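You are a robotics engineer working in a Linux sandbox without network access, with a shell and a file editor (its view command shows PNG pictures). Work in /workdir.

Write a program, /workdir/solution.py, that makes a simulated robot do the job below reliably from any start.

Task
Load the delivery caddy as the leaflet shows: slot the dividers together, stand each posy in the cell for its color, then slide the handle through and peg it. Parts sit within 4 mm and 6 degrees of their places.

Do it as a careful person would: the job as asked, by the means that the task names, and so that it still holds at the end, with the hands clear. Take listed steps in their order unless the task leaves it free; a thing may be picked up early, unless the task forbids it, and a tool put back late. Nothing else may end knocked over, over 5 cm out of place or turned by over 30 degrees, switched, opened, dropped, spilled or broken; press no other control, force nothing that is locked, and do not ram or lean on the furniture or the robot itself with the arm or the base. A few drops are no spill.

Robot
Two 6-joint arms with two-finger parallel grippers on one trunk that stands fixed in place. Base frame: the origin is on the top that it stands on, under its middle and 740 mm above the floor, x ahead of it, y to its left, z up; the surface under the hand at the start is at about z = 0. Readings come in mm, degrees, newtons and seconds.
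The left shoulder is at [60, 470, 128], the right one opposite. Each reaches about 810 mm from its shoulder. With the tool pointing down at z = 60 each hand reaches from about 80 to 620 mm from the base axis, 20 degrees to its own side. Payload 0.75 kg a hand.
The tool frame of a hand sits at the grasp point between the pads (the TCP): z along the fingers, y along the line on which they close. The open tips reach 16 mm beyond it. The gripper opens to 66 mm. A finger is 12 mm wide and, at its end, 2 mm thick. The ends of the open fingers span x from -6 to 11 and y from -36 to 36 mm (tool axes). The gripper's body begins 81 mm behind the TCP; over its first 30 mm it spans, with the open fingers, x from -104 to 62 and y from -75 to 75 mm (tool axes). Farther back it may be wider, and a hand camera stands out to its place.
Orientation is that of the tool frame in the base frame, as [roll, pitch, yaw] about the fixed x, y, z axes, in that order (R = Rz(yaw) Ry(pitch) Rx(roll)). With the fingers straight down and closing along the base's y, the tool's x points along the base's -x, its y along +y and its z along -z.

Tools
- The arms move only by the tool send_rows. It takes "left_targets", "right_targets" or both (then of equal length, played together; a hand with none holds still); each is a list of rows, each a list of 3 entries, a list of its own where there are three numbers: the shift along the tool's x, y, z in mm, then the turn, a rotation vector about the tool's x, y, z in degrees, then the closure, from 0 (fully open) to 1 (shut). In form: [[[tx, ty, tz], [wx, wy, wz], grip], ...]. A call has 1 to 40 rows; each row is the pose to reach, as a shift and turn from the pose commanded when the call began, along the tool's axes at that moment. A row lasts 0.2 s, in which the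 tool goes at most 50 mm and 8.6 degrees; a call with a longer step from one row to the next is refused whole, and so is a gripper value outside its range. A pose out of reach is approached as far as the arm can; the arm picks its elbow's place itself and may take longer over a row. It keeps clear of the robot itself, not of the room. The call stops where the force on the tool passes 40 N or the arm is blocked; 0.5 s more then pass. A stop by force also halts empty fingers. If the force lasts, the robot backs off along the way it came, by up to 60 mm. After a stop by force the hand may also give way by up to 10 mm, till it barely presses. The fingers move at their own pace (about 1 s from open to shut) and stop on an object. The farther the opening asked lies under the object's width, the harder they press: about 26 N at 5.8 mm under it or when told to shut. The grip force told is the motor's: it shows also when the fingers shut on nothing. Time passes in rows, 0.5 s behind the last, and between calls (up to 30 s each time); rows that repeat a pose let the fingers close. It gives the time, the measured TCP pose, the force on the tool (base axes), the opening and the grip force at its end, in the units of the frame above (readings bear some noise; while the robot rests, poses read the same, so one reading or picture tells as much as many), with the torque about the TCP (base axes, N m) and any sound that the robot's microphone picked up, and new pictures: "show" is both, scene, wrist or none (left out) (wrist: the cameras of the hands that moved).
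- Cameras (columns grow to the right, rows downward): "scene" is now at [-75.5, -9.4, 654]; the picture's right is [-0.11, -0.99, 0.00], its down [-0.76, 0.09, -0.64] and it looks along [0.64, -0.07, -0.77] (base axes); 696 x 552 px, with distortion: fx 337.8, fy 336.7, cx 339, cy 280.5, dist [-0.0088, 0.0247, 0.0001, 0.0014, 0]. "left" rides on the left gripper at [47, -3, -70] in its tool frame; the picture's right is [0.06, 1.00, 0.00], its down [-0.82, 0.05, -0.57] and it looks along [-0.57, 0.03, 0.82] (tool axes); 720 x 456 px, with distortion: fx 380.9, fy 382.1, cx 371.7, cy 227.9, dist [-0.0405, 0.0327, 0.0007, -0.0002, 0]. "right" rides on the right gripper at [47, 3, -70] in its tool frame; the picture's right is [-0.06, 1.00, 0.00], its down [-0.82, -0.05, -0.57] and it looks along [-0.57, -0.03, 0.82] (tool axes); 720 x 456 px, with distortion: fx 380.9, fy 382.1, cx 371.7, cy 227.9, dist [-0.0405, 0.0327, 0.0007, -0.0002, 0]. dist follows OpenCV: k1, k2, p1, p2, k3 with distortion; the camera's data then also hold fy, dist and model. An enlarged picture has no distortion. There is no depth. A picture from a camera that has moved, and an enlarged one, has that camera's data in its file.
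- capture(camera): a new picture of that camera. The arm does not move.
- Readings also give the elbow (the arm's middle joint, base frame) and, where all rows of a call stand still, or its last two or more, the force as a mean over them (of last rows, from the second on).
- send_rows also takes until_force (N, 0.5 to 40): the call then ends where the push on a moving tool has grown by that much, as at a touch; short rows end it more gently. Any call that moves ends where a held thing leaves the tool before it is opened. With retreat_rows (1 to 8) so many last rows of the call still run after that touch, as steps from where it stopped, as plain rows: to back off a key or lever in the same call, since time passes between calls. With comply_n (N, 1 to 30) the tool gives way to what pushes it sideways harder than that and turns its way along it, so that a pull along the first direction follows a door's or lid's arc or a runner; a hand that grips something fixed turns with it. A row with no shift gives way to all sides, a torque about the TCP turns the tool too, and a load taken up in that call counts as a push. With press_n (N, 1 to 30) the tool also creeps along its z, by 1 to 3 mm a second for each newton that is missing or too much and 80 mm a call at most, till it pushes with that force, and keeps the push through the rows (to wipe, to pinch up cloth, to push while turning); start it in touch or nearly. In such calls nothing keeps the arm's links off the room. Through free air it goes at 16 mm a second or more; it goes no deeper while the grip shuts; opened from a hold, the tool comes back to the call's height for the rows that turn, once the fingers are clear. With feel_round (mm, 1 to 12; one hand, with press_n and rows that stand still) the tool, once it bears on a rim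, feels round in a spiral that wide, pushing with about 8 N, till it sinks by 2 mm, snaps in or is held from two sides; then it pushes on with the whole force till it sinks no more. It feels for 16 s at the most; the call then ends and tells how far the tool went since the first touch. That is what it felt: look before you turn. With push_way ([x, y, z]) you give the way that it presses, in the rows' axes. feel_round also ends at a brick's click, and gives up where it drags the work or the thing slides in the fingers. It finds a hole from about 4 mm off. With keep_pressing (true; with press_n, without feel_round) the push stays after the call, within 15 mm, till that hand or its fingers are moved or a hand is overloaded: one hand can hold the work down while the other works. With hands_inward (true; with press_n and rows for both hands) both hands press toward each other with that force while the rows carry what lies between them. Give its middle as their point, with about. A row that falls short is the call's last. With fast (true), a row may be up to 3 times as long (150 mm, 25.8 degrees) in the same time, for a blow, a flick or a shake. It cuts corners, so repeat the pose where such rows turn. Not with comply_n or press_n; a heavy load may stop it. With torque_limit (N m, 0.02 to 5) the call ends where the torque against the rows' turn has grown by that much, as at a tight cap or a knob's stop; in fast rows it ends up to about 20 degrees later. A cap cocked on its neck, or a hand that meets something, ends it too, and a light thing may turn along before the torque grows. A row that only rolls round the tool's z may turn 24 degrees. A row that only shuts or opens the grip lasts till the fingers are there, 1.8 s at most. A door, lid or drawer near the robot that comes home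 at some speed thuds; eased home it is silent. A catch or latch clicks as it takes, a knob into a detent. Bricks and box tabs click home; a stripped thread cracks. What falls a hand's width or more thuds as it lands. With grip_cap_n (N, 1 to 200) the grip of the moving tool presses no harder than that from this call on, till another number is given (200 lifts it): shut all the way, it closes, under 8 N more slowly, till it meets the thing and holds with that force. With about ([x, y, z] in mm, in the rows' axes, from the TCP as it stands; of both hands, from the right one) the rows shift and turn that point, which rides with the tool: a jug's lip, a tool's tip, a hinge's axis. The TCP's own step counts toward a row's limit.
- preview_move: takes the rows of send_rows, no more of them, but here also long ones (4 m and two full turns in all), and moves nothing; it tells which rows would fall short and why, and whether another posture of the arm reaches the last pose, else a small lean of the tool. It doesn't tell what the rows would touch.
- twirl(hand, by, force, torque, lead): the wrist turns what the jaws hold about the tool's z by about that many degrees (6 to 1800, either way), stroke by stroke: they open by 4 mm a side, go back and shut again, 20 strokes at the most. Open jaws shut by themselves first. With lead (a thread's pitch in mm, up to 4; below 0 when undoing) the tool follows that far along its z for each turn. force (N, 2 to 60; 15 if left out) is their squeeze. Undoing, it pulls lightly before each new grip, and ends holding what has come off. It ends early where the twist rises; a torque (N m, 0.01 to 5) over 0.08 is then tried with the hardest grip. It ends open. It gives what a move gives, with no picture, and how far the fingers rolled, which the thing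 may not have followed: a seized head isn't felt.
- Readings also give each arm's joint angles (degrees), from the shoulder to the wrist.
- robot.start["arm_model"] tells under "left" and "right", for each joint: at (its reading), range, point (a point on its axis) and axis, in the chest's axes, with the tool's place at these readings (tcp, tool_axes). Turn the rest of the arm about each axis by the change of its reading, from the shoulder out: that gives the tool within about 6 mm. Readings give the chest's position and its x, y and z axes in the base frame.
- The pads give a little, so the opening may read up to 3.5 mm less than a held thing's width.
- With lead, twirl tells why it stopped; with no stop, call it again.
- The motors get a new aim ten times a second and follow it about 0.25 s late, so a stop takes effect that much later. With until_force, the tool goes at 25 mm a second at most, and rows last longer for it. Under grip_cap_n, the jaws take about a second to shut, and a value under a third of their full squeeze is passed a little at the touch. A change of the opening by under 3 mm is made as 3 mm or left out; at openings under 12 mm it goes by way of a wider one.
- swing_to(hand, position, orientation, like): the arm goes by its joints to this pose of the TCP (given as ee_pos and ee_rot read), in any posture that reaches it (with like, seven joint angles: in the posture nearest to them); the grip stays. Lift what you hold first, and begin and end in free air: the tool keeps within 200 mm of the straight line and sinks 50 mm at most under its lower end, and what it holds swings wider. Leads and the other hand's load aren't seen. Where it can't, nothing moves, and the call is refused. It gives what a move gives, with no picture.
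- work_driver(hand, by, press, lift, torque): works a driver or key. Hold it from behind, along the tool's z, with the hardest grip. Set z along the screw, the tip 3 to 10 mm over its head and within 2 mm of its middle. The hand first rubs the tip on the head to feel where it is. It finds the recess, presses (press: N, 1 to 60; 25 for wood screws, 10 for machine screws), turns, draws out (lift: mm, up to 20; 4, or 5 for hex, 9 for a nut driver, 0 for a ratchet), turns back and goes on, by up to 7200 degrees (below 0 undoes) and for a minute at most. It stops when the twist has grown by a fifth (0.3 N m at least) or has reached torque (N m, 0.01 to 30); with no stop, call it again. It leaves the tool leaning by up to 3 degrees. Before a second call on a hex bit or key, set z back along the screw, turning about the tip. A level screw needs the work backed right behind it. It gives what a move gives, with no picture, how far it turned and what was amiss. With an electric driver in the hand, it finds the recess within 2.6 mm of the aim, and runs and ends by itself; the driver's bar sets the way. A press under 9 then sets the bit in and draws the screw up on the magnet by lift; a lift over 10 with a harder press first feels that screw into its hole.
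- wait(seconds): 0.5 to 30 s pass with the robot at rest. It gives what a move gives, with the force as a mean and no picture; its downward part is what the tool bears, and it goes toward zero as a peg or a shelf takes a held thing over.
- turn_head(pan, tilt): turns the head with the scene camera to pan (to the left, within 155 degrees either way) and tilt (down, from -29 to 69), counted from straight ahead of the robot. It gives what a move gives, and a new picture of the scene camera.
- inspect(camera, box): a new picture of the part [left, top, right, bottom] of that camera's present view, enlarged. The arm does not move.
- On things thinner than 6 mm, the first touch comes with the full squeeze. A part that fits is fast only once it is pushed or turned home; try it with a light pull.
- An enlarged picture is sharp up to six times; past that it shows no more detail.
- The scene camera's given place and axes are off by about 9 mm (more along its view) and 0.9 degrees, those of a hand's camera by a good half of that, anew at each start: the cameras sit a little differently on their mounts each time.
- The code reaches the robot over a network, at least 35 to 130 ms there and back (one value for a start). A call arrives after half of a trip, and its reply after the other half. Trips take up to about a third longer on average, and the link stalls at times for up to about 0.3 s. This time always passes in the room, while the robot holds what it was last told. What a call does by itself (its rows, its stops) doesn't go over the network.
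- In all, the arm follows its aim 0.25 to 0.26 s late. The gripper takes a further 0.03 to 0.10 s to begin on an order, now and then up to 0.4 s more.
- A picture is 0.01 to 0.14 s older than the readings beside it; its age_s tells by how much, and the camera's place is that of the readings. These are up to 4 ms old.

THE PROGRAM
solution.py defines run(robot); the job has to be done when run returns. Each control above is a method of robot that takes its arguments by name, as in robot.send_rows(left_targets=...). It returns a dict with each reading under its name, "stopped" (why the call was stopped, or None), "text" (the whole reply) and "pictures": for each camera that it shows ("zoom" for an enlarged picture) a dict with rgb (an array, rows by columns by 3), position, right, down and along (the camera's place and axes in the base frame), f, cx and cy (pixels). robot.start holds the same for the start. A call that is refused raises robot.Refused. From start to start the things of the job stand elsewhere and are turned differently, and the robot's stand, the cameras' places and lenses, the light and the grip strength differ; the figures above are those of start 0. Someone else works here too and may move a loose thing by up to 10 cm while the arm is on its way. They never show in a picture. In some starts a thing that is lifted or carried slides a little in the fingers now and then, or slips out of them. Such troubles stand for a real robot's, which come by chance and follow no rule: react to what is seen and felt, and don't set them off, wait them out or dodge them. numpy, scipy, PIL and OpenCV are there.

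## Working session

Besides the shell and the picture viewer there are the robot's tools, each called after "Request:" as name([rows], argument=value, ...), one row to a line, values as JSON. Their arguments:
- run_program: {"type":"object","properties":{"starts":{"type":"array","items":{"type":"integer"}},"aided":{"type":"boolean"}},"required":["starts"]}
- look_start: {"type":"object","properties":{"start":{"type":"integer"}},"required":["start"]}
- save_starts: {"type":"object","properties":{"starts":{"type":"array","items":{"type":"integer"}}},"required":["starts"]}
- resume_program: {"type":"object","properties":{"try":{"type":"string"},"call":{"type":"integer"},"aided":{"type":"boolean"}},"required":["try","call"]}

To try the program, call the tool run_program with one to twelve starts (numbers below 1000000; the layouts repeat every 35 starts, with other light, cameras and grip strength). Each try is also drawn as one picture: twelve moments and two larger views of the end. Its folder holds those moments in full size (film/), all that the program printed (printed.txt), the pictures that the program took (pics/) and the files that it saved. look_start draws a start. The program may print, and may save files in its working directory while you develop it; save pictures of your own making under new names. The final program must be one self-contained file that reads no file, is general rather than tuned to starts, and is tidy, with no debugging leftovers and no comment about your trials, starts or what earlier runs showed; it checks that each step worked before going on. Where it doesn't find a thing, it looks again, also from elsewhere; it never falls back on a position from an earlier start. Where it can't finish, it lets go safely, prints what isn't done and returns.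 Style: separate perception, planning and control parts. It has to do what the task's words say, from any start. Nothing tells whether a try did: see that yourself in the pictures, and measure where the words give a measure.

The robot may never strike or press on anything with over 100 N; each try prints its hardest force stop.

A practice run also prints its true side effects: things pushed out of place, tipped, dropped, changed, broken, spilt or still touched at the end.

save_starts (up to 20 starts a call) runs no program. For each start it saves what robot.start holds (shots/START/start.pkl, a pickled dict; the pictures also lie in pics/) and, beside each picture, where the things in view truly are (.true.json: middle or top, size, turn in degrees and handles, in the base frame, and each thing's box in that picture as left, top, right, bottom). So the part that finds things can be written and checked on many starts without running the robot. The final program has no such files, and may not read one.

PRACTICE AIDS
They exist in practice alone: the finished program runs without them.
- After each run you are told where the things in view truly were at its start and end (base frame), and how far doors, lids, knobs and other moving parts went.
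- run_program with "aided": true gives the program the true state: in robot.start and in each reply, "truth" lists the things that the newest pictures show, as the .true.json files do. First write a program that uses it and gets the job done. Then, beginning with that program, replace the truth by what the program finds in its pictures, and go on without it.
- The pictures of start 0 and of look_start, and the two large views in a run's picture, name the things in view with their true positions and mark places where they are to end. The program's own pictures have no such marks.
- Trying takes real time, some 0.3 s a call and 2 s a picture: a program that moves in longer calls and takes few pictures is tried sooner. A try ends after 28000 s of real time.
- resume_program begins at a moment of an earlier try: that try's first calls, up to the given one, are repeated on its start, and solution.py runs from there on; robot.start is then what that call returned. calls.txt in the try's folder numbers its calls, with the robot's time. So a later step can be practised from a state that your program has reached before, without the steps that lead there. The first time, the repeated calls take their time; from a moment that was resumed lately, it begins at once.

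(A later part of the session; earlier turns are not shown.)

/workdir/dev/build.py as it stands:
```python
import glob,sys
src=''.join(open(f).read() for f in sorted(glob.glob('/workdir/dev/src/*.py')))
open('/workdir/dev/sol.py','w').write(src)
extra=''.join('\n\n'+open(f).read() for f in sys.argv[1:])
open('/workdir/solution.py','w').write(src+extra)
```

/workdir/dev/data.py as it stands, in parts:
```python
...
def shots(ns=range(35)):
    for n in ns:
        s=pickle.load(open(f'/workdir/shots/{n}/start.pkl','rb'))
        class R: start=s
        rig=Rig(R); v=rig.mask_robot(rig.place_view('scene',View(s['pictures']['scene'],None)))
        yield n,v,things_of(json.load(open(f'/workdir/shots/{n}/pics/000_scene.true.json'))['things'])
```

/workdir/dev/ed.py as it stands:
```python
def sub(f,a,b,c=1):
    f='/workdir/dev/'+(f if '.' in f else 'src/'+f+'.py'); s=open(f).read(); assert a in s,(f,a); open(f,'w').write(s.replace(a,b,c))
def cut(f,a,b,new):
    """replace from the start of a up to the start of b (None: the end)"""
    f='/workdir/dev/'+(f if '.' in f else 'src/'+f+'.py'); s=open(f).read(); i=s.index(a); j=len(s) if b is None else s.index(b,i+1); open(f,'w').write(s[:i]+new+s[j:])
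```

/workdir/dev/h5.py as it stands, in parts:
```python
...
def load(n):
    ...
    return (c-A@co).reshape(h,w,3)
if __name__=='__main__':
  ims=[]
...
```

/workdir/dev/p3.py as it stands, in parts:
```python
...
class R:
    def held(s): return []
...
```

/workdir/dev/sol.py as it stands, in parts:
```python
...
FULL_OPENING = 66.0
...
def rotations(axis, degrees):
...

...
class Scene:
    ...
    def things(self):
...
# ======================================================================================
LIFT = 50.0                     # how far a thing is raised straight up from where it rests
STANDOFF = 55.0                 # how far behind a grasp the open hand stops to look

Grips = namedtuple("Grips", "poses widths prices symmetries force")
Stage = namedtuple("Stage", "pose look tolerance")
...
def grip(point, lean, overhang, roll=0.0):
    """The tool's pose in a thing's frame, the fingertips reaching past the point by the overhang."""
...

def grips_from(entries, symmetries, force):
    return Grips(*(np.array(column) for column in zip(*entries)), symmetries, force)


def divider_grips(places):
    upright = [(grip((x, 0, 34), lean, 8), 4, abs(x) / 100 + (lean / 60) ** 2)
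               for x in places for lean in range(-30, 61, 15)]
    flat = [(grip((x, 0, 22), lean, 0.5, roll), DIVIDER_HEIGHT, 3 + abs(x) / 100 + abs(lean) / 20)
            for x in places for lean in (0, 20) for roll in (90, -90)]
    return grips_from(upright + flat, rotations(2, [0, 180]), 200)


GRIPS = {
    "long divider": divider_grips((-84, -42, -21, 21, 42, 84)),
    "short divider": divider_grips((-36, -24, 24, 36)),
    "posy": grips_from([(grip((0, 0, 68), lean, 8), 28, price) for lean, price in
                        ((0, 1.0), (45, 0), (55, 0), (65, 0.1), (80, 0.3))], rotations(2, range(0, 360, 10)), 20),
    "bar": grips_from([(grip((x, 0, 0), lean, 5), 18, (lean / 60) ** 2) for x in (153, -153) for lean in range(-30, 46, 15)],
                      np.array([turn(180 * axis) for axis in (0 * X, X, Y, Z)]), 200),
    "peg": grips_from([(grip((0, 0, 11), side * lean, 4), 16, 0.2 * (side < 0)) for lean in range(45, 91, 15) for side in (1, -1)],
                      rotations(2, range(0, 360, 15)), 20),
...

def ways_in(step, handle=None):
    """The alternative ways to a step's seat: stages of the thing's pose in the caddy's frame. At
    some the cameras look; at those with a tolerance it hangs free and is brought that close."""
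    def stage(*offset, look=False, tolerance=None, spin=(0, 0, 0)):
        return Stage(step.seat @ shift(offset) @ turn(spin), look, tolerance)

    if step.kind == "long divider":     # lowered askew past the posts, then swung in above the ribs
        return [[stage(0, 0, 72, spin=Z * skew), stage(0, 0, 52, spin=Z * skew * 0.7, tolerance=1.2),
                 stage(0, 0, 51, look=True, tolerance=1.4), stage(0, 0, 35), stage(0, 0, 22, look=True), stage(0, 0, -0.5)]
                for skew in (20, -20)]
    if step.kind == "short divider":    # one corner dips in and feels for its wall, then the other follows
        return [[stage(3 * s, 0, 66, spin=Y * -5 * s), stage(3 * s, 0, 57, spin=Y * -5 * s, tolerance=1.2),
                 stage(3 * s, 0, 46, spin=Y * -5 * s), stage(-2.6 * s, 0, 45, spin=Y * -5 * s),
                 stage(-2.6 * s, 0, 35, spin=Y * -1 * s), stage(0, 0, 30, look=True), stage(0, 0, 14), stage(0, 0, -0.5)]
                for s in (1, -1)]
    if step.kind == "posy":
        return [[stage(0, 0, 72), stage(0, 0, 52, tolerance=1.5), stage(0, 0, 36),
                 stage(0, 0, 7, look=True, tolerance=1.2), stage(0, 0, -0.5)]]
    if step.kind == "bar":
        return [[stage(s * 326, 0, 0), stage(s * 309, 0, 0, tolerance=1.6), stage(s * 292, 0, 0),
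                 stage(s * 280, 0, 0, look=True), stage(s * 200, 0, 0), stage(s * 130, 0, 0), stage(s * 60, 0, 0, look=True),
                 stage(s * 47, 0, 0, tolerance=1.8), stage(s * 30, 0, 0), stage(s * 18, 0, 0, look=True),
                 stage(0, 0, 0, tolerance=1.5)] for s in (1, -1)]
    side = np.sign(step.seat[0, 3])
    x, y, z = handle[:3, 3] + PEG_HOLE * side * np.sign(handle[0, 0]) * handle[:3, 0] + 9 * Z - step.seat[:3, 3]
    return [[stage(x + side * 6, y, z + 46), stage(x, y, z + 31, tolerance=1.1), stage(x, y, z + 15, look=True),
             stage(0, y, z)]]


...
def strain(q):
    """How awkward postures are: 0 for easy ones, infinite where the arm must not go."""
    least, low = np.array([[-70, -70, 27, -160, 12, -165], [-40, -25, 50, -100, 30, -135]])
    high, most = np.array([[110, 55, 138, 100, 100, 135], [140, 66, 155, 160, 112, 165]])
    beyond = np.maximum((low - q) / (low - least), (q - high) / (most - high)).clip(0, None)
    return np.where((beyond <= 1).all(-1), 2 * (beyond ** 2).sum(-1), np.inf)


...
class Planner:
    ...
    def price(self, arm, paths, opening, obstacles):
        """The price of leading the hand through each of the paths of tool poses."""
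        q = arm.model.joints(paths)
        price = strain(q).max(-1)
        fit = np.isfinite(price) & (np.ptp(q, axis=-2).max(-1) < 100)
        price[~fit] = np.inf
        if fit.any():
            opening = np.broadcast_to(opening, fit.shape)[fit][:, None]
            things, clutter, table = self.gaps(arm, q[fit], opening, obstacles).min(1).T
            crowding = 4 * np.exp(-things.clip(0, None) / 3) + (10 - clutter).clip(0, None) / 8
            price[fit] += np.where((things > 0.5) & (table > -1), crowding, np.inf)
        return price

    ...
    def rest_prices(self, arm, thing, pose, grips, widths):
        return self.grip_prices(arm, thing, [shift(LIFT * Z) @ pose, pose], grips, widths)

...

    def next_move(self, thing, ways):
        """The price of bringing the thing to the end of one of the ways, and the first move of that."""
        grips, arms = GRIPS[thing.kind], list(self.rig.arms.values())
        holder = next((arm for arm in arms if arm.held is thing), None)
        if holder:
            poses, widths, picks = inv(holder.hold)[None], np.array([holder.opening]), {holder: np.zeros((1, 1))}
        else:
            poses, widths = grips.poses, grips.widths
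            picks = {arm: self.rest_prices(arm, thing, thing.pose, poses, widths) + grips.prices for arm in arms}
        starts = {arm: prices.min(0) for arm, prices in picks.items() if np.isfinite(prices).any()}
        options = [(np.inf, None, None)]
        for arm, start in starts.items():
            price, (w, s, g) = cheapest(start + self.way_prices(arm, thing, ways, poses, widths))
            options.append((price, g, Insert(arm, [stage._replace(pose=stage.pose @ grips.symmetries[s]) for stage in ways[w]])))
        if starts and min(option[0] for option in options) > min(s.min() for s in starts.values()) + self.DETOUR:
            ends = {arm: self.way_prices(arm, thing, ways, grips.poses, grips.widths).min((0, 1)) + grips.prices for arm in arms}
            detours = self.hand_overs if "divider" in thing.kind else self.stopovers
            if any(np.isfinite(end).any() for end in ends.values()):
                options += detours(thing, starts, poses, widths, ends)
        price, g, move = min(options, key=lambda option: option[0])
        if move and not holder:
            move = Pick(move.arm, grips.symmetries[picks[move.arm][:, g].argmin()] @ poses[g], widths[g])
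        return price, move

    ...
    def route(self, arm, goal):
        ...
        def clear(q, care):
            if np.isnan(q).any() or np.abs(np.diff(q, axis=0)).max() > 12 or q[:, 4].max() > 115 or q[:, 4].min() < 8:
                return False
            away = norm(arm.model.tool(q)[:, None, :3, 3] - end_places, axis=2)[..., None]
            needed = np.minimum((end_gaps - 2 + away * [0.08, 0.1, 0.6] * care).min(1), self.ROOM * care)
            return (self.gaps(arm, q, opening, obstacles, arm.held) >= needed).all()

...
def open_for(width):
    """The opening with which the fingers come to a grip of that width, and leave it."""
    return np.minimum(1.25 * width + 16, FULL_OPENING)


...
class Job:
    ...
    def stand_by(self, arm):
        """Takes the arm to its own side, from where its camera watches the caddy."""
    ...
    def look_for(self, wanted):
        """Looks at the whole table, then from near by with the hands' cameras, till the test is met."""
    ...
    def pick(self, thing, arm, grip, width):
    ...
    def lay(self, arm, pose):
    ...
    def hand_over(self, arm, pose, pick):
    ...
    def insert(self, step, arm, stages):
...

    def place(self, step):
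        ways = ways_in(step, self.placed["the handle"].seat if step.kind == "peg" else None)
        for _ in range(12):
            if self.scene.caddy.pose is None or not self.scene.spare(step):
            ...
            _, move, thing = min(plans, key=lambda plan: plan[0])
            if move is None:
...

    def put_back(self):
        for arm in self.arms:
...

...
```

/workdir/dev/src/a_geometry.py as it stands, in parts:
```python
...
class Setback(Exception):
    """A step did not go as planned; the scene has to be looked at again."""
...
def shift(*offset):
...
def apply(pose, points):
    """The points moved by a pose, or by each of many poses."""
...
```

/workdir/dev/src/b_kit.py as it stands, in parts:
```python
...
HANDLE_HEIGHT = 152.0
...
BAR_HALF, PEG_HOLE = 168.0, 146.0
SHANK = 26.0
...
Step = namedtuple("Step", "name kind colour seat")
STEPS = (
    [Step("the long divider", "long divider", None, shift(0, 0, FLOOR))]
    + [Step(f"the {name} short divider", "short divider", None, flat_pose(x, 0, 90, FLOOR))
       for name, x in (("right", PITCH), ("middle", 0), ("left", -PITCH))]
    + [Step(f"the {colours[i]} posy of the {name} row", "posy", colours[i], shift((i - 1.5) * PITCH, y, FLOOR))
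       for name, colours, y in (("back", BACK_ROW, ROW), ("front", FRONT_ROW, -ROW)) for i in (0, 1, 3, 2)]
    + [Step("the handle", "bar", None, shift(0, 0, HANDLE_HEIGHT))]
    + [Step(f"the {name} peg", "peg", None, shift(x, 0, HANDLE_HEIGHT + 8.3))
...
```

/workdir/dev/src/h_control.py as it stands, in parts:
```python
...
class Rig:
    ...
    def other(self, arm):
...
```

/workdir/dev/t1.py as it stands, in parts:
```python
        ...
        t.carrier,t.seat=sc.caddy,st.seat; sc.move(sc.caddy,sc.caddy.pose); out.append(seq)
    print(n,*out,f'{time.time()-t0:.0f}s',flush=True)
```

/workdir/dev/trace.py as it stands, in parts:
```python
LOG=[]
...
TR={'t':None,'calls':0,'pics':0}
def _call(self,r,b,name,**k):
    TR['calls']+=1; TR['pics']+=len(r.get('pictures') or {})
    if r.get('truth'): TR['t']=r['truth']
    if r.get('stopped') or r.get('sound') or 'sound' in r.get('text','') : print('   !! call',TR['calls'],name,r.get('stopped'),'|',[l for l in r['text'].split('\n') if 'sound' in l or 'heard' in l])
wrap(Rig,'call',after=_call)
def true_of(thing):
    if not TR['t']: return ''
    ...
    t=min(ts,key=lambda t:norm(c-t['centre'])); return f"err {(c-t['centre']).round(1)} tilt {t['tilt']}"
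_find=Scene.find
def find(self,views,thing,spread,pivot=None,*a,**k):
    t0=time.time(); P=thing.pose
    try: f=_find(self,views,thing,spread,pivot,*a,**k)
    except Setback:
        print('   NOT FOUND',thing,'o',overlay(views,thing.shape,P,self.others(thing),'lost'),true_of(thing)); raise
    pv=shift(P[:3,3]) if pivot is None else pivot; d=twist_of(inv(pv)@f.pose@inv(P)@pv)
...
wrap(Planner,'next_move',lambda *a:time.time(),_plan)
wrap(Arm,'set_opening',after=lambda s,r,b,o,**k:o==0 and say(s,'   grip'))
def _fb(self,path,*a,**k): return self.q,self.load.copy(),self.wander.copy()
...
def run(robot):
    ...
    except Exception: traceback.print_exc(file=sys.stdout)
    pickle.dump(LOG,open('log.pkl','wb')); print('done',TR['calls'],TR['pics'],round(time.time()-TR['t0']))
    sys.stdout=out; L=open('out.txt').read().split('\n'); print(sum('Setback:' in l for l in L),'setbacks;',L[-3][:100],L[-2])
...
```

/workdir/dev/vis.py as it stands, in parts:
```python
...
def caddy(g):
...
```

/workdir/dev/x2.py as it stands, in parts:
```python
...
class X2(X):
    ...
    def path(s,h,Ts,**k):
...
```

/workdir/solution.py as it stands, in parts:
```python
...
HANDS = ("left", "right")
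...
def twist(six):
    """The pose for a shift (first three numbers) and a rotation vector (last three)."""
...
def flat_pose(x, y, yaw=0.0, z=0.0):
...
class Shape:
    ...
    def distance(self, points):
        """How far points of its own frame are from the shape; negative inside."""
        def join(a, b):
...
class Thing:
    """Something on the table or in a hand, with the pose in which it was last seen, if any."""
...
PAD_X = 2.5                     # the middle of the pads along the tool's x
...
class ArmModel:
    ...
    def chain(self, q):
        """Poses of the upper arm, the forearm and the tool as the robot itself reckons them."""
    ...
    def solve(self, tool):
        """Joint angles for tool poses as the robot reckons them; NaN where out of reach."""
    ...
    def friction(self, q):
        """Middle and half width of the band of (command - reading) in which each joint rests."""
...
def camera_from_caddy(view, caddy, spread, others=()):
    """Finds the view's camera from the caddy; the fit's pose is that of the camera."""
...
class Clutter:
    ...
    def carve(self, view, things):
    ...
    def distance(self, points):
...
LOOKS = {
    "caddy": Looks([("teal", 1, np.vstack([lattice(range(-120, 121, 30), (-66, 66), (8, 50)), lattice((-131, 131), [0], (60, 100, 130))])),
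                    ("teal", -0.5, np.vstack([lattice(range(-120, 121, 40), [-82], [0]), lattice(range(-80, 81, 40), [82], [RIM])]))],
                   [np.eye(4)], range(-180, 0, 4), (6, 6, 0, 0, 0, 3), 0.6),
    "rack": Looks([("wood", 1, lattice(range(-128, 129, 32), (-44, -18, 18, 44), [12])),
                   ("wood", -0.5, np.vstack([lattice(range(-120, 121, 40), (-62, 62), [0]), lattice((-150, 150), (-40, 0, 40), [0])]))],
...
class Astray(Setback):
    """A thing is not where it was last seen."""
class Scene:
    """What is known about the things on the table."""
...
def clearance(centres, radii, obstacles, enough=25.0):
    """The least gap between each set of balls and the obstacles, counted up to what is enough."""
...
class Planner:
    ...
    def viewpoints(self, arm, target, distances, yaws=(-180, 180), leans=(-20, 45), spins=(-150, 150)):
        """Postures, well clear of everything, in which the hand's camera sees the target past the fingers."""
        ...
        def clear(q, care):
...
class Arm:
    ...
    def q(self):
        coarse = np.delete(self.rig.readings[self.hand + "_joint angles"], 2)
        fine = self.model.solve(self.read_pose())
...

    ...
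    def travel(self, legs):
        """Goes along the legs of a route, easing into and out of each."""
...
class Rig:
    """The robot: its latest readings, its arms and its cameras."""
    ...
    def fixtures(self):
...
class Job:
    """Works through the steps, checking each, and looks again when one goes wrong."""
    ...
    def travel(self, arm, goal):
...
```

View /workdir/dev/m.png

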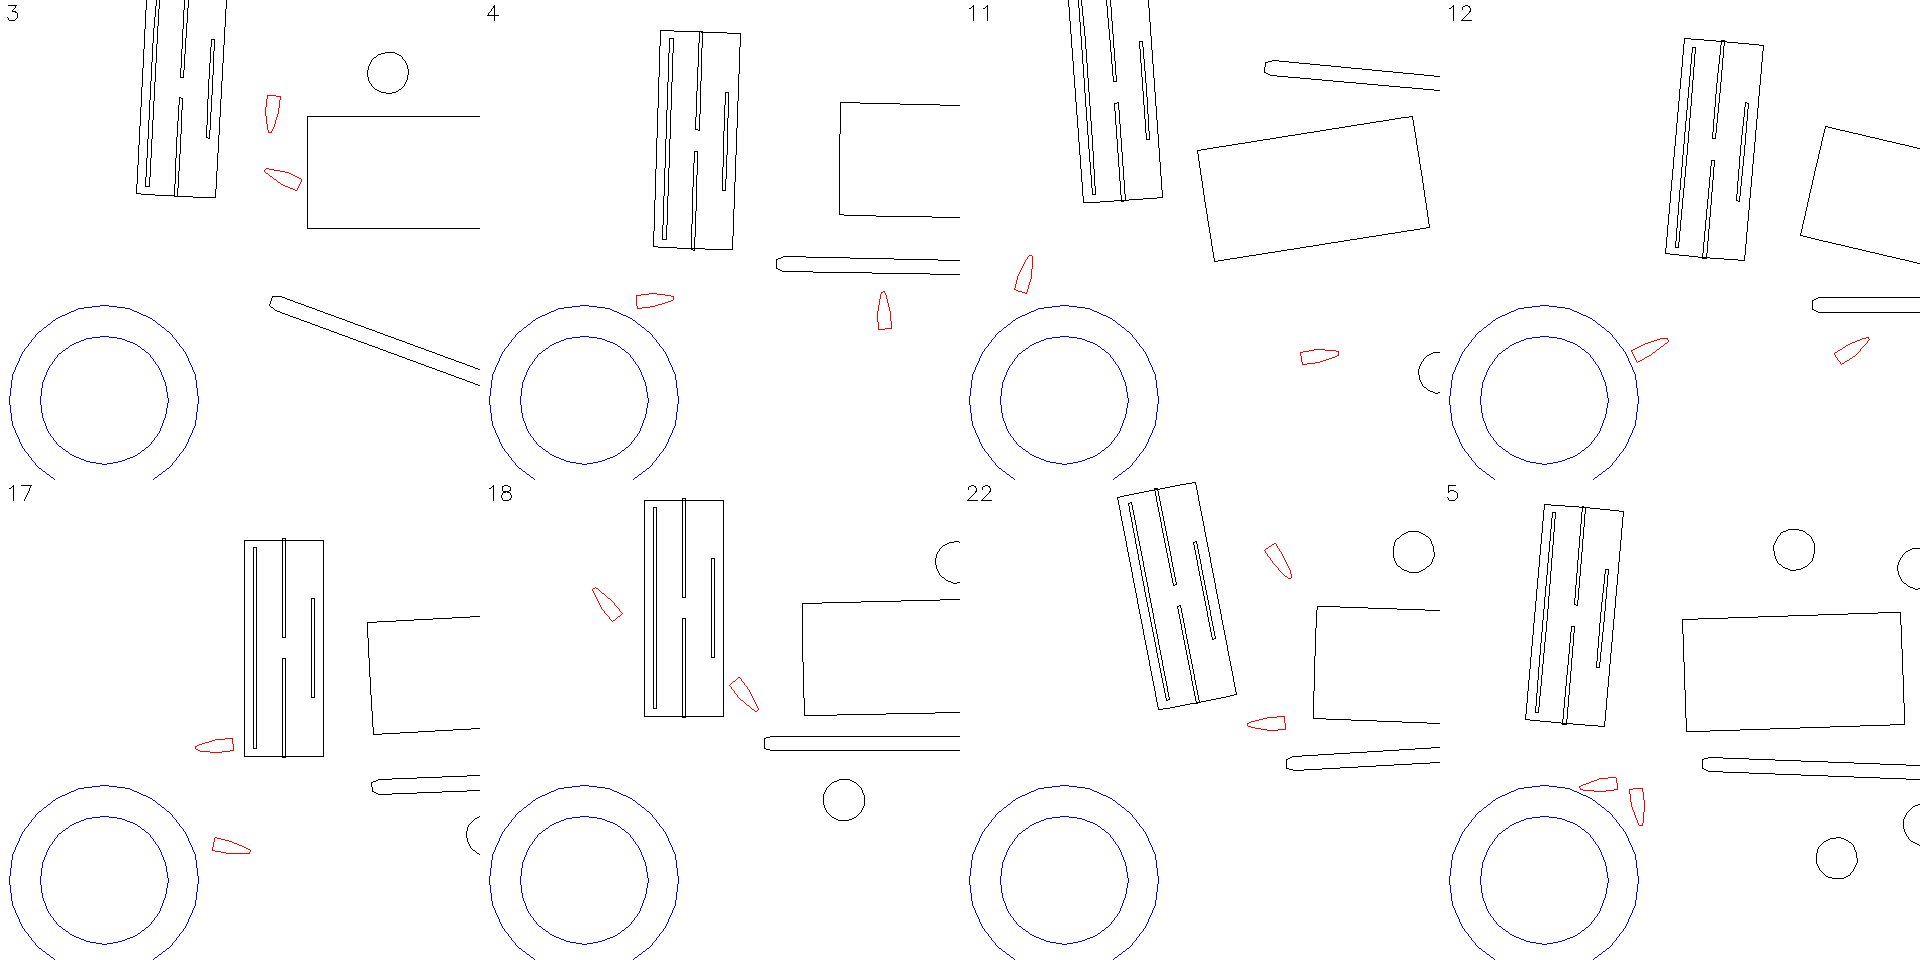

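```bash
cd /workdir/dev && cat /tmp/p3.txt; python3 - <<'EOF'
from ed import *
cut('g_plan','''    "peg": grips_from(''','''def ways_in''','''    "peg": grips_from([(grip((0, 0, 11), side * lean, 4), 16, 0.2 * (side < 0)) for lean in range(45, 136, 15) for side in (1, -1)]
                      + [(grip((0, 0, -3), 0, 4, roll), SHANK + 20, 4) for roll in (90, -90)], rotations(2, range(0, 360, 15)), 20),
}


''')
sub('g_plan','np.minimum(1.25 * width + 16, FULL_OPENING)','np.interp(width, (4, 16, 18, 28, 46), (21, 29, 35, 51, 62))')
sub('g_plan','[140, 66, 155, 160, 112, 165]','[140, 66, 162, 160, 117, 165]')
sub('g_plan','q[:, 4].max() > 115','q[:, 4].max() > 120')
# a divider can stop over in a groove of the rack or be handed over
EOF
python3 build.py dbg.py; python3 t2.py 3 4 11 12 17 18 22 5 | grep pick | sed 's/np.float64//g'; python3 t1.py 3 4 11 12 17 18 22 5
```

```text
  pick [336.78 244.26   8.  ] [(inf), (inf)]
  pick [419.98 259.69   8.  ] [(0.0), (inf)]
  pick [184.63 383.98   8.  ] [(2.2), (inf)]
  pick [169.   94.9   8. ] [(0.0), (0.0)]
  pick [215.12 518.83   8.  ] [(0.0), (inf)]
  pick [114.58 152.97   8.  ] [(0.0), (0.0)]
  pick [122.32  85.49   8.  ] [(0.0), (0.0)]
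  pick [123.64 338.67   8.  ] [(2.9), (inf)]
  pick [100.62 312.93   8.  ] [(1.1), (inf)]
  pick [227.31 329.02   8.  ] [(0.2), (inf)]
  pick [292.36 269.85   8.  ] [(inf), (inf)]
  pick [403.67 441.11   8.  ] [(0.0), (inf)]
  pick [255.1 214.    8. ] [(1.8), (inf)]
  pick [459.49 201.68   8.  ] [(0.1), (inf)]
  pick [178.37 399.02   8.  ] [(5.6), (inf)]
  pick [153.97 352.42   8.  ] [(2.3), (inf)]
3 166 60 0L 1L 0L 1L 1R 0R 3R 1R 3R 3L 2R 0R 2L 2L inf!! 6s
4 109 85 0L 1L 0L 1L 0R 0R 1R 1R 1R 0R 1R 1R 3L 1L 7LR 16s
11 208 34 0L 1L 0L 1L 0L 0L 0L 1L 2R 0R 1L 2R 0R 1L 4LR 17s
12 125 125 0L 1L 0L 1L 0R 0L 2R 1R 2R 0R 2R 6RL 1L 1L 8LR 14s
17 116 114 0L 1L 0L 1L 0R 0R 1R 1R 1R 1R 1R 1R 1L 1L 6LR 11s
18 152 74 0L 1L 0L 1L 0R 0R 1L 1R 0R 0R 1R 5R 1L 1L inf!! 3s
22 136 101 0L 1L 0L 1L 0R 0R 1R 1R 3L 0R 1L 2R 1R 3L 6LR 11s
5 207 34 0L 1L 0L 1L 0L 0L 0L 1L 1R 0L 1L 4L 0R 6L 8LR 15s
```

```bash
cd /workdir/dev && cat /tmp/p3.txt; python3 - <<'EOF'
from ed import *
sub('g_plan','"poses widths prices symmetries force"','"poses widths prices symmetries force lift"')
sub('g_plan','''def grips_from(entries, symmetries, force):
    return Grips(*(np.array(column) for column in zip(*entries)), symmetries, force)''','''def grips_from(entries, symmetries, force, lift):
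    """From (pose, width, price) entries; lift is how far the thing is first raised straight up."""
    return Grips(*(np.array(column) for column in zip(*entries)), symmetries, force, lift)''')
sub('g_plan','rotations(2, [0, 180]), 200)','rotations(2, [0, 180]), 200, 50)')
sub('g_plan','range(0, 360, 10)), 20)','range(0, 360, 10)), 20, 50)')
sub('g_plan','X, Y, Z)]), 200)','X, Y, Z)]), 200, 35)')
sub('g_plan','range(0, 360, 15)), 20)','range(0, 360, 10)), 20, 22)')
sub('g_plan','range(45, 136, 15)','range(50, 131, 10)')
sub('g_plan','LIFT = 50.0                     # how far a thing is raised straight up from where it rests\n','')
sub('g_plan','shift(LIFT * Z)','shift(GRIPS[thing.kind].lift * Z)')
sub('i_job','shift(LIFT * Z)','shift(GRIPS[thing.kind].lift * Z)')
sub('g_plan','''        fit = np.isfinite(price) & (np.ptp(q, axis=-2).max(-1) < 100)
''','''        fit = np.isfinite(price) & (np.ptp(q, axis=-2).max(-1) < 100) & ((paths @ [0, 0, -100, 1])[..., 2].min(-1) > 50)
        fit &= np.abs(paths[..., -1, 2, 1]) < 0.6 + paths[..., -1, 2, 3] / 800
''')
cut('g_plan','''            crowding = ''','''        return price''','''            crowding = 4 * np.exp(-things.clip(-3, None) / 3) + (10 - clutter).clip(0, None) / 8
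            price[fit] += np.where((things > -2) & (table > -1), crowding + 6 * (things < 0.5), np.inf)
''')
sub('g_plan','def next_move(self, thing, ways):','def next_move(self, thing, ways, directly=True):')
sub('g_plan','''        for arm, start in starts.items():
            price, (w, s, g)''','''        for arm, start in starts.items() if directly else ():
            price, (w, s, g)''')
cut('i_job','    def place(self','    def put_back','''    def make_move(self, step, things, directly=True):
        """Makes the best next move that brings one of the things nearer to the step's seat."""
        ways = ways_in(step, self.placed.get(HANDLE.name, HANDLE).seat)
        plans = [(*self.planner.next_move(thing, ways, directly), thing) for thing in things]
        _, move, thing = min(plans, key=lambda plan: plan[0])
        if move is None:
            self.put_back()
            raise Setback(f"no way was found to bring the {thing} to its place")
        self.stand_by(self.rig.other(move.arm))
        if isinstance(move, Pick):
            self.pick(thing, *move)
        elif isinstance(move, Lay):
            self.lay(*move)
        elif isinstance(move, HandOver):
            self.hand_over(*move)
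        else:
            self.insert(step, *move)

    def spare(self, step, how_many=1):
        """The things that could serve for the step, looked for if need be."""
        def enough():
            return self.scene.caddy.pose is not None and len(self.scene.spare(step)) >= how_many

        if not enough():
            self.look_for(enough)
        return self.scene.spare(step)

    def free_pegs(self):
        """Lays aside pegs that the handle's ends would put out of the hands' reach."""
        ends = apply(self.scene.caddy.pose, [BAR_HALF * X, -BAR_HALF * X])
        for peg in sorted(self.spare(STEPS[-1], 2), key=lambda peg: peg not in self.rig.held()):
            if not self.rig.held() and norm(ends - peg.position, axis=1).min() < 100:
                self.make_move(STEPS[-1], [peg], directly=False)
            if peg in self.rig.held():
                self.make_move(STEPS[-1], [peg], directly=False)

    def place(self, step):
        if step is HANDLE:
            self.free_pegs()
        for _ in range(10):
            self.make_move(step, self.rig.held() or self.spare(step))
            if step.name in self.placed:
                return
        raise Setback(f"{step.name} gets no nearer to its place")

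''')
cut('b_kit','STEPS = (','    [Step("the long','HANDLE = Step("the handle", "bar", None, shift(0, 0, HANDLE_HEIGHT))\nSTEPS = (\n')
sub('b_kit','+ [Step("the handle", "bar", None, shift(0, 0, HANDLE_HEIGHT))]','+ [HANDLE]')
sub('g_plan','def ways_in(step, handle=None):','def ways_in(step, handle):')
EOF
python3 build.py dbg.py; python3 t2.py 3 4 11 12 17 18 22 5 | grep pick | sed 's/np.float64//g'; python3 t1.py 3 18 32
```

```text
36 2.5 ['white posy off 4'] 10.1s
37 2.2 [] 9.0s
40 2.5 [] 9.0s
42 3.3 [] 8.3s
46 3.4 [] 8.2s
48 2.0 [] 8.2s
52 3.2 ['purple posy off 4'] 8.5s
55 2.2 [] 9.0s
58 2.2 [] 8.8s
61 3.0 [] 14.8s
64 3.1 ['white posy off 4'] 13.6s
67 3.1 [] 12.1s
  pick [336.78 244.26   8.  ] [(2.0), (inf)]
  pick [419.98 259.69   8.  ] [(0.0), (inf)]
  pick [184.63 383.98   8.  ] [(2.1), (inf)]
  pick [169.   94.9   8. ] [(0.0), (0.0)]
  pick [215.12 518.83   8.  ] [(0.0), (inf)]
  pick [114.58 152.97   8.  ] [(0.0), (0.0)]
  pick [122.32  85.49   8.  ] [(0.0), (0.0)]
  pick [123.64 338.67   8.  ] [(2.7), (inf)]
  pick [100.62 312.93   8.  ] [(0.6), (inf)]
  pick [227.31 329.02   8.  ] [(0.2), (inf)]
  pick [292.36 269.85   8.  ] [(15.6), (inf)]
  pick [403.67 441.11   8.  ] [(0.0), (inf)]
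  pick [255.1 214.    8. ] [(1.8), (inf)]
  pick [459.49 201.68   8.  ] [(0.0), (inf)]
  pick [178.37 399.02   8.  ] [(5.4), (inf)]
  pick [153.97 352.42   8.  ] [(2.2), (inf)]
3 166 60 0L 1L 0L 1L 1R 0R 3R 1R 3R 3L 2R 0R 2L 2L 6LR 17s
18 152 74 0L 1L 0L 1L 0R 0R 1L 1R 0R 0R 1R 5R 1L 1L 19LR 17s
32 70 149 1L 5LhR 0L 1L 0R 1R 1R 1R 1R 0R 2R 0R 0L 1L 6LR 12s
```

```bash
cd /workdir/dev && python3 build.py dbg.py trace.py && python3 -m pyflakes sol.py 2>&1 | head; python3 -c "import sys; sys.path.insert(0,'/workdir'); import solution"
```

```text
python3.13: No module named pyflakes
```

Request:
run_program(starts=[71,73,88,102], aided=true)

```text
start 71: the program ran to its end; ended at 75 s after 35 calls; force stops 0; side effects: none; picture: runs/012_start71/film.png
truly, at the start (base frame, mm): delivery caddy middle [377.0, 38.0, 87.0], turned -83.0 degrees; long divider middle [409.0, 358.0, 28.0], turned -11.0 degrees; short divider middle [329.0, 337.0, 28.0], turned -11.0 degrees; short divider middle [476.0, 309.0, 28.0], turned -11.0 degrees; short divider middle [395.0, 288.0, 28.0], turned -11.0 degrees; table posy middle [373.0, -313.0, 62.0], turned -93.0 degrees; table posy middle [572.0, -256.0, 62.0], turned -81.0 degrees; table posy middle [475.0, -321.0, 62.0], turned -174.0 degrees; table posy middle [120.0, -158.0, 62.0], turned -153.0 degrees; table posy middle [251.0, -368.0, 62.0], turned -171.0 degrees; table posy middle [428.0, -180.0, 62.0], turned -101.0 degrees; table posy middle [247.0, -218.0, 62.0], turned 168.0 degrees; table posy middle [341.0, -174.0, 62.0], turned -57.0 degrees; handle bar middle [238.0, 27.0, 9.0], turned 93.0 degrees; handle peg middle [167.0, 33.0, 8.0], turned -47.0 degrees; handle peg middle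 [197.0, 105.0, 8.0], turned -108.0 degrees
truly, at the end (base frame, mm): delivery caddy middle [377.0, 38.0, 87.0], turned -83.0 degrees; long divider middle [409.0, 358.0, 28.0], turned -11.0 degrees; short divider middle [329.0, 337.0, 28.0], turned -11.0 degrees; short divider middle [476.0, 309.0, 28.0], turned -11.0 degrees; short divider middle [395.0, 288.0, 28.0], turned -11.0 degrees; table posy middle [373.0, -313.0, 62.0], turned -93.0 degrees; table posy middle [572.0, -256.0, 62.0], turned -81.0 degrees; table posy middle [475.0, -321.0, 62.0], turned -174.0 degrees; table posy middle [120.0, -158.0, 62.0], turned -153.0 degrees; table posy middle [251.0, -368.0, 62.0], turned -171.0 degrees; table posy middle [428.0, -180.0, 62.0], turned -101.0 degrees; table posy middle [247.0, -218.0, 62.0], turned 168.0 degrees; table posy middle [341.0, -174.0, 62.0], turned -57.0 degrees; handle bar middle [238.0, 27.0, 9.0], turned 93.0 degrees; handle peg middle [167.0, 33.0, 8.0], turned -47.0 degrees; handle peg middle [197.0, 105.0, 8.0], turned -108.0 degrees
0 setbacks; AttributeError: 'NoneType' object has no attribute 'pose' done 35 16 80

start 73: the program ran to its end; ended at 79 s after 36 calls; force stops 0; side effects: none; picture: runs/012_start73/film.png
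truly, at the start (base frame, mm): delivery caddy middle [345.0, 80.0, 87.0], turned -90.0 degrees; long divider middle [452.0, 409.0, 28.0], turned -3.0 degrees; short divider middle [376.0, 377.0, 28.0], turned -3.0 degrees; short divider middle [525.0, 369.0, 28.0], turned -3.0 degrees; short divider middle [449.0, 337.0, 28.0], turned -3.0 degrees; table posy middle [171.0, -189.0, 62.0], turned 8.0 degrees; table posy middle [294.0, -133.0, 62.0], turned 82.0 degrees; table posy middle [366.0, -121.0, 62.0], turned 88.0 degrees; table posy middle [513.0, -193.0, 62.0], turned 79.0 degrees; table posy middle [657.0, -240.0, 62.0], turned 109.0 degrees; table posy middle [473.0, -73.0, 62.0], turned 171.0 degrees; table posy middle [469.0, 115.0, 62.0], turned -175.0 degrees; table posy middle [400.0, -252.0, 62.0], turned 84.0 degrees; handle bar middle [126.0, 103.0, 9.0], turned 70.0 degrees; handle peg middle [338.0, 247.0, 8.0], turned -24.0 degrees; handle peg middle [417.0, 260.0, 8.0], turned 84.0 degrees
truly, at the end (base frame, mm): delivery caddy middle [345.0, 80.0, 87.0], turned -90.0 degrees; long divider middle [452.0, 409.0, 28.0], turned -3.0 degrees; short divider middle [376.0, 377.0, 28.0], turned -3.0 degrees; short divider middle [525.0, 369.0, 28.0], turned -3.0 degrees; short divider middle [449.0, 337.0, 28.0], turned -3.0 degrees; table posy middle [171.0, -189.0, 62.0], turned 8.0 degrees; table posy middle [294.0, -133.0, 62.0], turned 82.0 degrees; table posy middle [366.0, -121.0, 62.0], turned 88.0 degrees; table posy middle [513.0, -193.0, 62.0], turned 79.0 degrees; table posy middle [657.0, -240.0, 62.0], turned 109.0 degrees; table posy middle [473.0, -73.0, 62.0], turned 171.0 degrees; table posy middle [469.0, 115.0, 62.0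], turned -175.0 degrees; table posy middle [400.0, -252.0, 62.0], turned 84.0 degrees; handle bar middle [126.0, 103.0, 9.0], turned 70.0 degrees; handle peg middle [338.0, 247.0, 8.0], turned -24.0 degrees; handle peg middle [417.0, 260.0, 8.0], turned 84.0 degrees
0 setbacks; AttributeError: 'NoneType' object has no attribute 'pose' done 36 16 85

start 88: the program ran to its end; ended at 79 s after 37 calls; force stops 0; side effects: none; picture: runs/012_start88/film.png
truly, at the start (base frame, mm): delivery caddy middle [338.0, 60.0, 87.0], turned -89.0 degrees; long divider middle [400.0, 381.0, 28.0], turned 0.0 degrees; short divider middle [325.0, 345.0, 28.0], turned 0.0 degrees; short divider middle [475.0, 345.0, 28.0], turned 0.0 degrees; short divider middle [400.0, 309.0, 28.0], turned 0.0 degrees; table posy middle [268.0, -223.0, 62.0], turned -84.0 degrees; table posy middle [635.0, -230.0, 62.0], turned 167.0 degrees; table posy middle [107.0, -247.0, 62.0], turned -162.0 degrees; table posy middle [160.0, 145.0, 62.0], turned 33.0 degrees; table posy middle [303.0, -306.0, 62.0], turned -68.0 degrees; table posy middle [419.0, -225.0, 62.0], turned 56.0 degrees; table posy middle [525.0, -182.0, 62.0], turned 169.0 degrees; table posy middle [457.0, 5.0, 62.0], turned -5.0 degrees; handle bar middle [231.0, 77.0, 9.0], turned -90.0 degrees; handle peg middle [290.0, 268.0, 8.0], turned 128.0 degrees; handle peg middle [406.0, 443.0, 8.0], turned -51.0 degrees
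truly, at the end (base frame, mm): delivery caddy middle [338.0, 60.0, 87.0], turned -89.0 degrees; long divider middle [400.0, 381.0, 28.0], turned 0.0 degrees; short divider middle [325.0, 345.0, 28.0], turned 0.0 degrees; short divider middle [475.0, 345.0, 28.0], turned 0.0 degrees; short divider middle [400.0, 309.0, 28.0], turned 0.0 degrees; table posy middle [268.0, -223.0, 62.0], turned -84.0 degrees; table posy middle [635.0, -230.0, 62.0], turned 167.0 degrees; table posy middle [107.0, -247.0, 62.0], turned -162.0 degrees; table posy middle [160.0, 145.0, 62.0], turned 33.0 degrees; table posy middle [303.0, -306.0, 62.0], turned -68.0 degrees; table posy middle [419.0, -225.0, 62.0], turned 56.0 degrees; table posy middle [525.0, -182.0, 62.0], turned 169.0 degrees; table posy middle [457.0, 5.0, 62.0], turned -5.0 degrees; handle bar middle [231.0, 77.0, 9.0], turned -90.0 degrees; handle peg middle [290.0, 268.0, 8.0], turned 128.0 degrees; handle peg middle [406.0, 443.0, 8.0], turned -51.0 degrees
0 setbacks; AttributeError: 'NoneType' object has no attribute 'pose' done 37 16 80

start 102: the program ran to its end; ended at 69 s after 35 calls; force stops 0; side effects: none; picture: runs/012_start102/film.png
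truly, at the start (base frame, mm): delivery caddy middle [333.0, -54.0, 87.0], turned -94.0 degrees; long divider middle [467.0, 298.0, 28.0], turned -3.0 degrees; short divider middle [390.0, 266.0, 28.0], turned -3.0 degrees; short divider middle [540.0, 259.0, 28.0], turned -3.0 degrees; short divider middle [463.0, 226.0, 28.0], turned -3.0 degrees; table posy middle [447.0, -364.0, 62.0], turned -52.0 degrees; table posy middle [112.0, -88.0, 62.0], turned 116.0 degrees; table posy middle [598.0, -385.0, 62.0], turned -136.0 degrees; table posy middle [76.0, -222.0, 62.0], turned 158.0 degrees; table posy middle [176.0, -379.0, 62.0], turned -148.0 degrees; table posy middle [439.0, -282.0, 62.0], turned -97.0 degrees; table posy middle [465.0, -178.0, 62.0], turned -82.0 degrees; table posy middle [323.0, -273.0, 62.0], turned 111.0 degrees; handle bar middle [220.0, 163.0, 9.0], turned 1.0 degrees; handle peg middle [244.0, 323.0, 8.0], turned -160.0 degrees; handle peg middle [184.0, 51.0, 8.0], turned -166.0 degrees
truly, at the end (base frame, mm): delivery caddy middle [333.0, -54.0, 87.0], turned -94.0 degrees; long divider middle [467.0, 298.0, 28.0], turned -3.0 degrees; short divider middle [390.0, 266.0, 28.0], turned -3.0 degrees; short divider middle [540.0, 259.0, 28.0], turned -3.0 degrees; short divider middle [463.0, 226.0, 28.0], turned -3.0 degrees; table posy middle [447.0, -364.0, 62.0], turned -52.0 degrees; table posy middle [112.0, -88.0, 62.0], turned 116.0 degrees; table posy middle [598.0, -385.0, 62.0], turned -136.0 degrees; table posy middle [76.0, -222.0, 62.0], turned 158.0 degrees; table posy middle [176.0, -379.0, 62.0], turned -148.0 degrees; table posy middle [439.0, -282.0, 62.0], turned -97.0 degrees; table posy middle [465.0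, -178.0, 62.0], turned -82.0 degrees; table posy middle [323.0, -273.0, 62.0], turned 111.0 degrees; handle bar middle [220.0, 163.0, 9.0], turned 1.0 degrees; handle peg middle [244.0, 323.0, 8.0], turned -160.0 degrees; handle peg middle [184.0, 51.0, 8.0], turned -166.0 degrees
0 setbacks; AttributeError: 'NoneType' object has no attribute 'pose' done 35 16 79
```

```bash
cd /workdir/dev && tail -8 ../runs/012_start71/out.txt | cut -c1-160; grep -h "calib \|update" ../runs/012*/out.txt | cut -c1-200; python3 - <<'EOF'
from ed import *
sub('trace.py','''    try: f=_find(self,views,thing,spread,pivot,*a,**k)
''','''    FITS.clear()
    try: _find(self,views,thing,spread,pivot,*a,**k); f=max(FITS,key=lambda f:f.merit)
''')
sub('trace.py',"print('   NOT FOUND',thing,","print('   NOT FOUND',thing,[(round(float(f.quality),2),f.count) for f in FITS],'call',TR['calls'],")
sub('trace.py','_find=Scene.find\n','''_find=Scene.find
FITS=[]; _locate=locate
def locate(*a,**k): FITS.append(_locate(*a,**k)); return FITS[-1]
''')
sub('trace.py',"    if r.get('truth'): TR['t']=r['truth']\n","    if r.get('truth'): TR['t']=r['truth']; TRUTHS.append((TR['calls'],r.get('time_s'),r['truth'],[self.readings[h+'_ee_pos'] for h in HANDS]))\n    if r.get('stopped') or 'out of reach' in r.get('text',''): print('   TEXT',r['text'][:400].replace('\\n',' | '))\n")
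sub('trace.py',"LOG=[]\n","LOG=[]; TRUTHS=[]\n")
sub('trace.py',"pickle.dump(LOG,open('log.pkl','wb'));","pickle.dump(LOG,open('log.pkl','wb')); pickle.dump(TRUTHS,open('truths.pkl','wb'));")
cut('trace.py','def true_of','_find=',"def true_of(thing): return ''\n")
EOF
cat > mock.py <<'EOF'
"""perception-free mock: tests planning and logic"""
from data import *
import solution as S
class Mock:
    Refused=RuntimeError
    def __init__(s,n,seed=0,trouble=0):
        st=pickle.load(open(f'/workdir/shots/{n}/start.pkl','rb')); s.start=st; s.r={k:v for k,v in st.items() if k!='pictures'}; s.r['text']=''
        (_,s.v,T),=shots([n]); s.v.pose=camera_from_caddy(s.v,T[0],[6,6,12,1,1,1]).pose; s.T=T; s.rng=np.random.default_rng(seed); s.trouble=trouble
        s.cmd={}; s.rows=0; s.log=[]; s.true={}; s.grip={}
    def setq(s,h):
        a=s.job.rig.arms[h]; qc=a.model.solve(s.cmd[h]); assert not np.isnan(qc).any(),'unreachable'
        m,hf=a.model.friction(qc); q=np.clip(np.delete(s.r[h+'_joint angles'],2),qc-m-hf,qc-m+hf); P=a.model.chain(q)[2]
        s.r=dict(s.r); s.r[h+'_ee_pos']=P[:3,3]; s.r[h+'_ee_rot']=Rotation.from_matrix(P[:3,:3]).as_euler('xyz',degrees=True); s.r[h+'_joint angles']=np.insert(q,2,0)
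        if h in s.grip: s.true[s.grip[h][0]]=P@s.grip[h][1]
        return P
    def swing_to(s,hand,position,orientation,like):
        P=shift(position); P[:3,:3]=Rotation.from_euler('xyz',orientation,degrees=True).as_matrix(); s.cmd[hand]=P; s.setq(hand); s.r['stopped']=None; return s.r
    def turn_head(s,pan,tilt): return dict(s.r,pictures=s.start['pictures'])
    def drop(s,t,near,rest,spread):
        for i in range(2000):
            P=flat_pose(*(near[:2]+s.rng.normal(size=2)*(spread+i*.3)),s.rng.uniform(0,360))@rest
            oth=[Thing(o.kind,p) for o,p in s.true.items() if o is not t]+s.job.rig.fixtures(); c=apply(P,t.shape.balls[:,:3])
            if clearance(c,t.shape.balls[:,3],oth)>8 and (s.job.scene.clutter.distance(c)-t.shape.balls[:,3]).min()>5: s.true[t]=P; return
    def send_rows(s,left_targets=None,right_targets=None,**k):
        h='left' if left_targets else 'right'; c0=s.cmd[h]; s.r['stopped']=None
        for t,w,g in left_targets or right_targets:
            s.cmd[h]=c0@twist(np.r_[t,w]); P=s.setq(h); s.rows+=1
            if g<1: s.grip.pop(h,None); s.r[h+'_opening']=66*(1-g)
            elif h not in s.grip:
                s.r[h+'_opening']=0; line=apply(P,[(PAD_X,y,z) for y in np.arange(-32.5,33) for z in (10,15)])
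                for th,p in s.true.items():
                    n=(th.shape.distance(apply(inv(p),line))<0).reshape(-1,2).any(1).sum()
                    if n and th.kind in GRIPS: s.grip[h]=(th,inv(P)@p); s.r[h+'_opening']=n-(th.kind=='posy')*2
            elif s.trouble and len(left_targets or right_targets)>8 and s.rng.random()<s.trouble:
                th=s.grip.pop(h)[0]; s.drop(th,P[:3,3],LOOKS[th.kind].rests[-1 if th.kind!='peg' else 0],30); s.r[h+'_opening']=0; s.r['stopped']='left'; s.log.append(f'[drop {th}]'); break
        return s.r
def patch(M):
    def update(sc,view=None,anew=False):
        if not M.true:
            T=list(M.T)
            for t in sc.kit:
                o=next((o for o in T if str(o)==str(t)),None)
                if o: T.remove(o); M.true[t]=o.pose
        for t,p in M.true.items():
            if t.carrier is None and t not in sc.rig.held(): sc.move(t,p)
    def survey(sc):
        update(sc)
        if not sc.levelled: sc.clutter.carve(M.v,sc.things); sc.levelled=True
    def find(sc,views,t,*a,**k):
        if norm(M.true[t][:3,3]-t.position)>15: raise Astray('gone')
        sc.move(t,M.true[t])
    Scene.update,Scene.survey,Scene.find=update,survey,find; Scene.glance=lambda *a:None; Scene.caddy_views=lambda *a:[]
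    Rig.look=Rig.panorama=lambda *a,**k:None
    def cal(job,arm):
        ps=job.planner.viewpoints(arm,job.scene.caddy.position+50*Z,(240,400))
        for q in ps[:3]: job.travel(arm,q)
        job.stand_by(arm)
    Job.calibrate=cal
_i=Job.__init__
def init(j,r): _i(j,r); r.job=j
Job.__init__=init
for name,tag in (('pick',lambda t,a,*r:a.hand[0].upper()),('lay',lambda *a:'_'),('hand_over',lambda *a:'h'),('insert',lambda *a:' ')):
    def mk(f,tag):
        def g(j,*a): j.rig.robot.log.append(tag(*a)); return f(j,*a)
        return g
    setattr(Job,name,mk(getattr(Job,name),tag))
if __name__=='__main__':
    tr=float(sys.argv[1])
    for n in map(int,sys.argv[2:]):
        M=Mock(n%35,n,tr); patch(M); t0=time.time(); S.print=lambda *a:M.log.append('<'+' '.join(map(str,a))[:90]+'>')
        try: S.run(M)
        except Exception: M.log.append(traceback.format_exc()[-700:])
        print(n,''.join(M.log),M.rows,f'{time.time()-t0:.0f}s',flush=True)
EOF
python3 build.py dbg.py; (timeout 500 python3 mock.py 0 1 3 > /tmp/m1.txt &); timeout 500 python3 mock.py 0 18 32; cat /tmp/m1.txt
```

```text
  File "solution.py", line 1017, in check_caddy
    self.find([view or self.rig.look("scene", before)], self.caddy, (2.5, 2.5, 0, 0, 0, 0.8), quality=0.62)
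    ~~~~~~~~~^^^^^^^^^^^^^^^^^^^^^^^^^^^^^^^^^^^^^^^^^^^^^^^^^^^^^^^^^^^^^^^^^^^^^^^^^^^^^^^^^^^^^^^^^^^^^^
  File "solution.py", line 1958, in find
    pv=shift(P[:3,3]) if pivot is None else pivot; d=twist_of(inv(pv)@f.pose@inv(P)@pv)
                                                                      ^^^^^^
AttributeError: 'NoneType' object has no attribute 'pose'
done 35 16 80
   update 1 lost [] moved []
calib [-0.1  0.3  0.2  1.8  0.2  1.4  1.4  2.9  5.9 -0.3 -0.  -0.9  4.9 -0.9  1.8 -0.  -0.4 -0.1] [0.5 0.9 0.6 0.5 0.7 0.5 0.6]
   update 1 lost [] moved []
calib [ 0.4  0.  -0.1  0.8 -1.   1.1 -4.   0.3 -1.1 -0.1 -0.1 -0.2 -9.6 -3.8 -0.4  0.  -0.  -0. ] [1.1 0.6 0.5 0.8 0.6 0.4 0.5]
   update 1 lost ['peg'] moved []
calib [  0.6  -0.8  -0.3   1.    1.4   2.3   0.3   1.3   2.1  -0.4   0.6  -0.8 -12.5  -9.3  -3.7  -0.2   0.9  -0. ] [0.4 1.5 0.5 0.6 0.5 0.7 0.6]
   update 1 lost [] moved []
calib [-0.5 -0.1 -0.1  2.7 -0.7  1.5 -3.9  1.9 -1.3  0.1  0.7  0.1 -2.5  9.8  1.1 -0.2  0.2  0.6] [0.6 1.2 0.8 1.1 0.6 0.7 0.8]
18 L L L L R R L R <Setback: there is no clear route for the right arm.> <Setback: there is no clear route for the right arm.> R R R R L_L L R <The caddy is loaded.> 1883 47s
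32 <Giving up: there is no clear route for the left arm.><Not done: the long divider, the right short divider, the middle short divider, the left sh> 10 0s
1 L L L L R R L L R R R R R L R <The caddy is loaded.> 1700 23s
```

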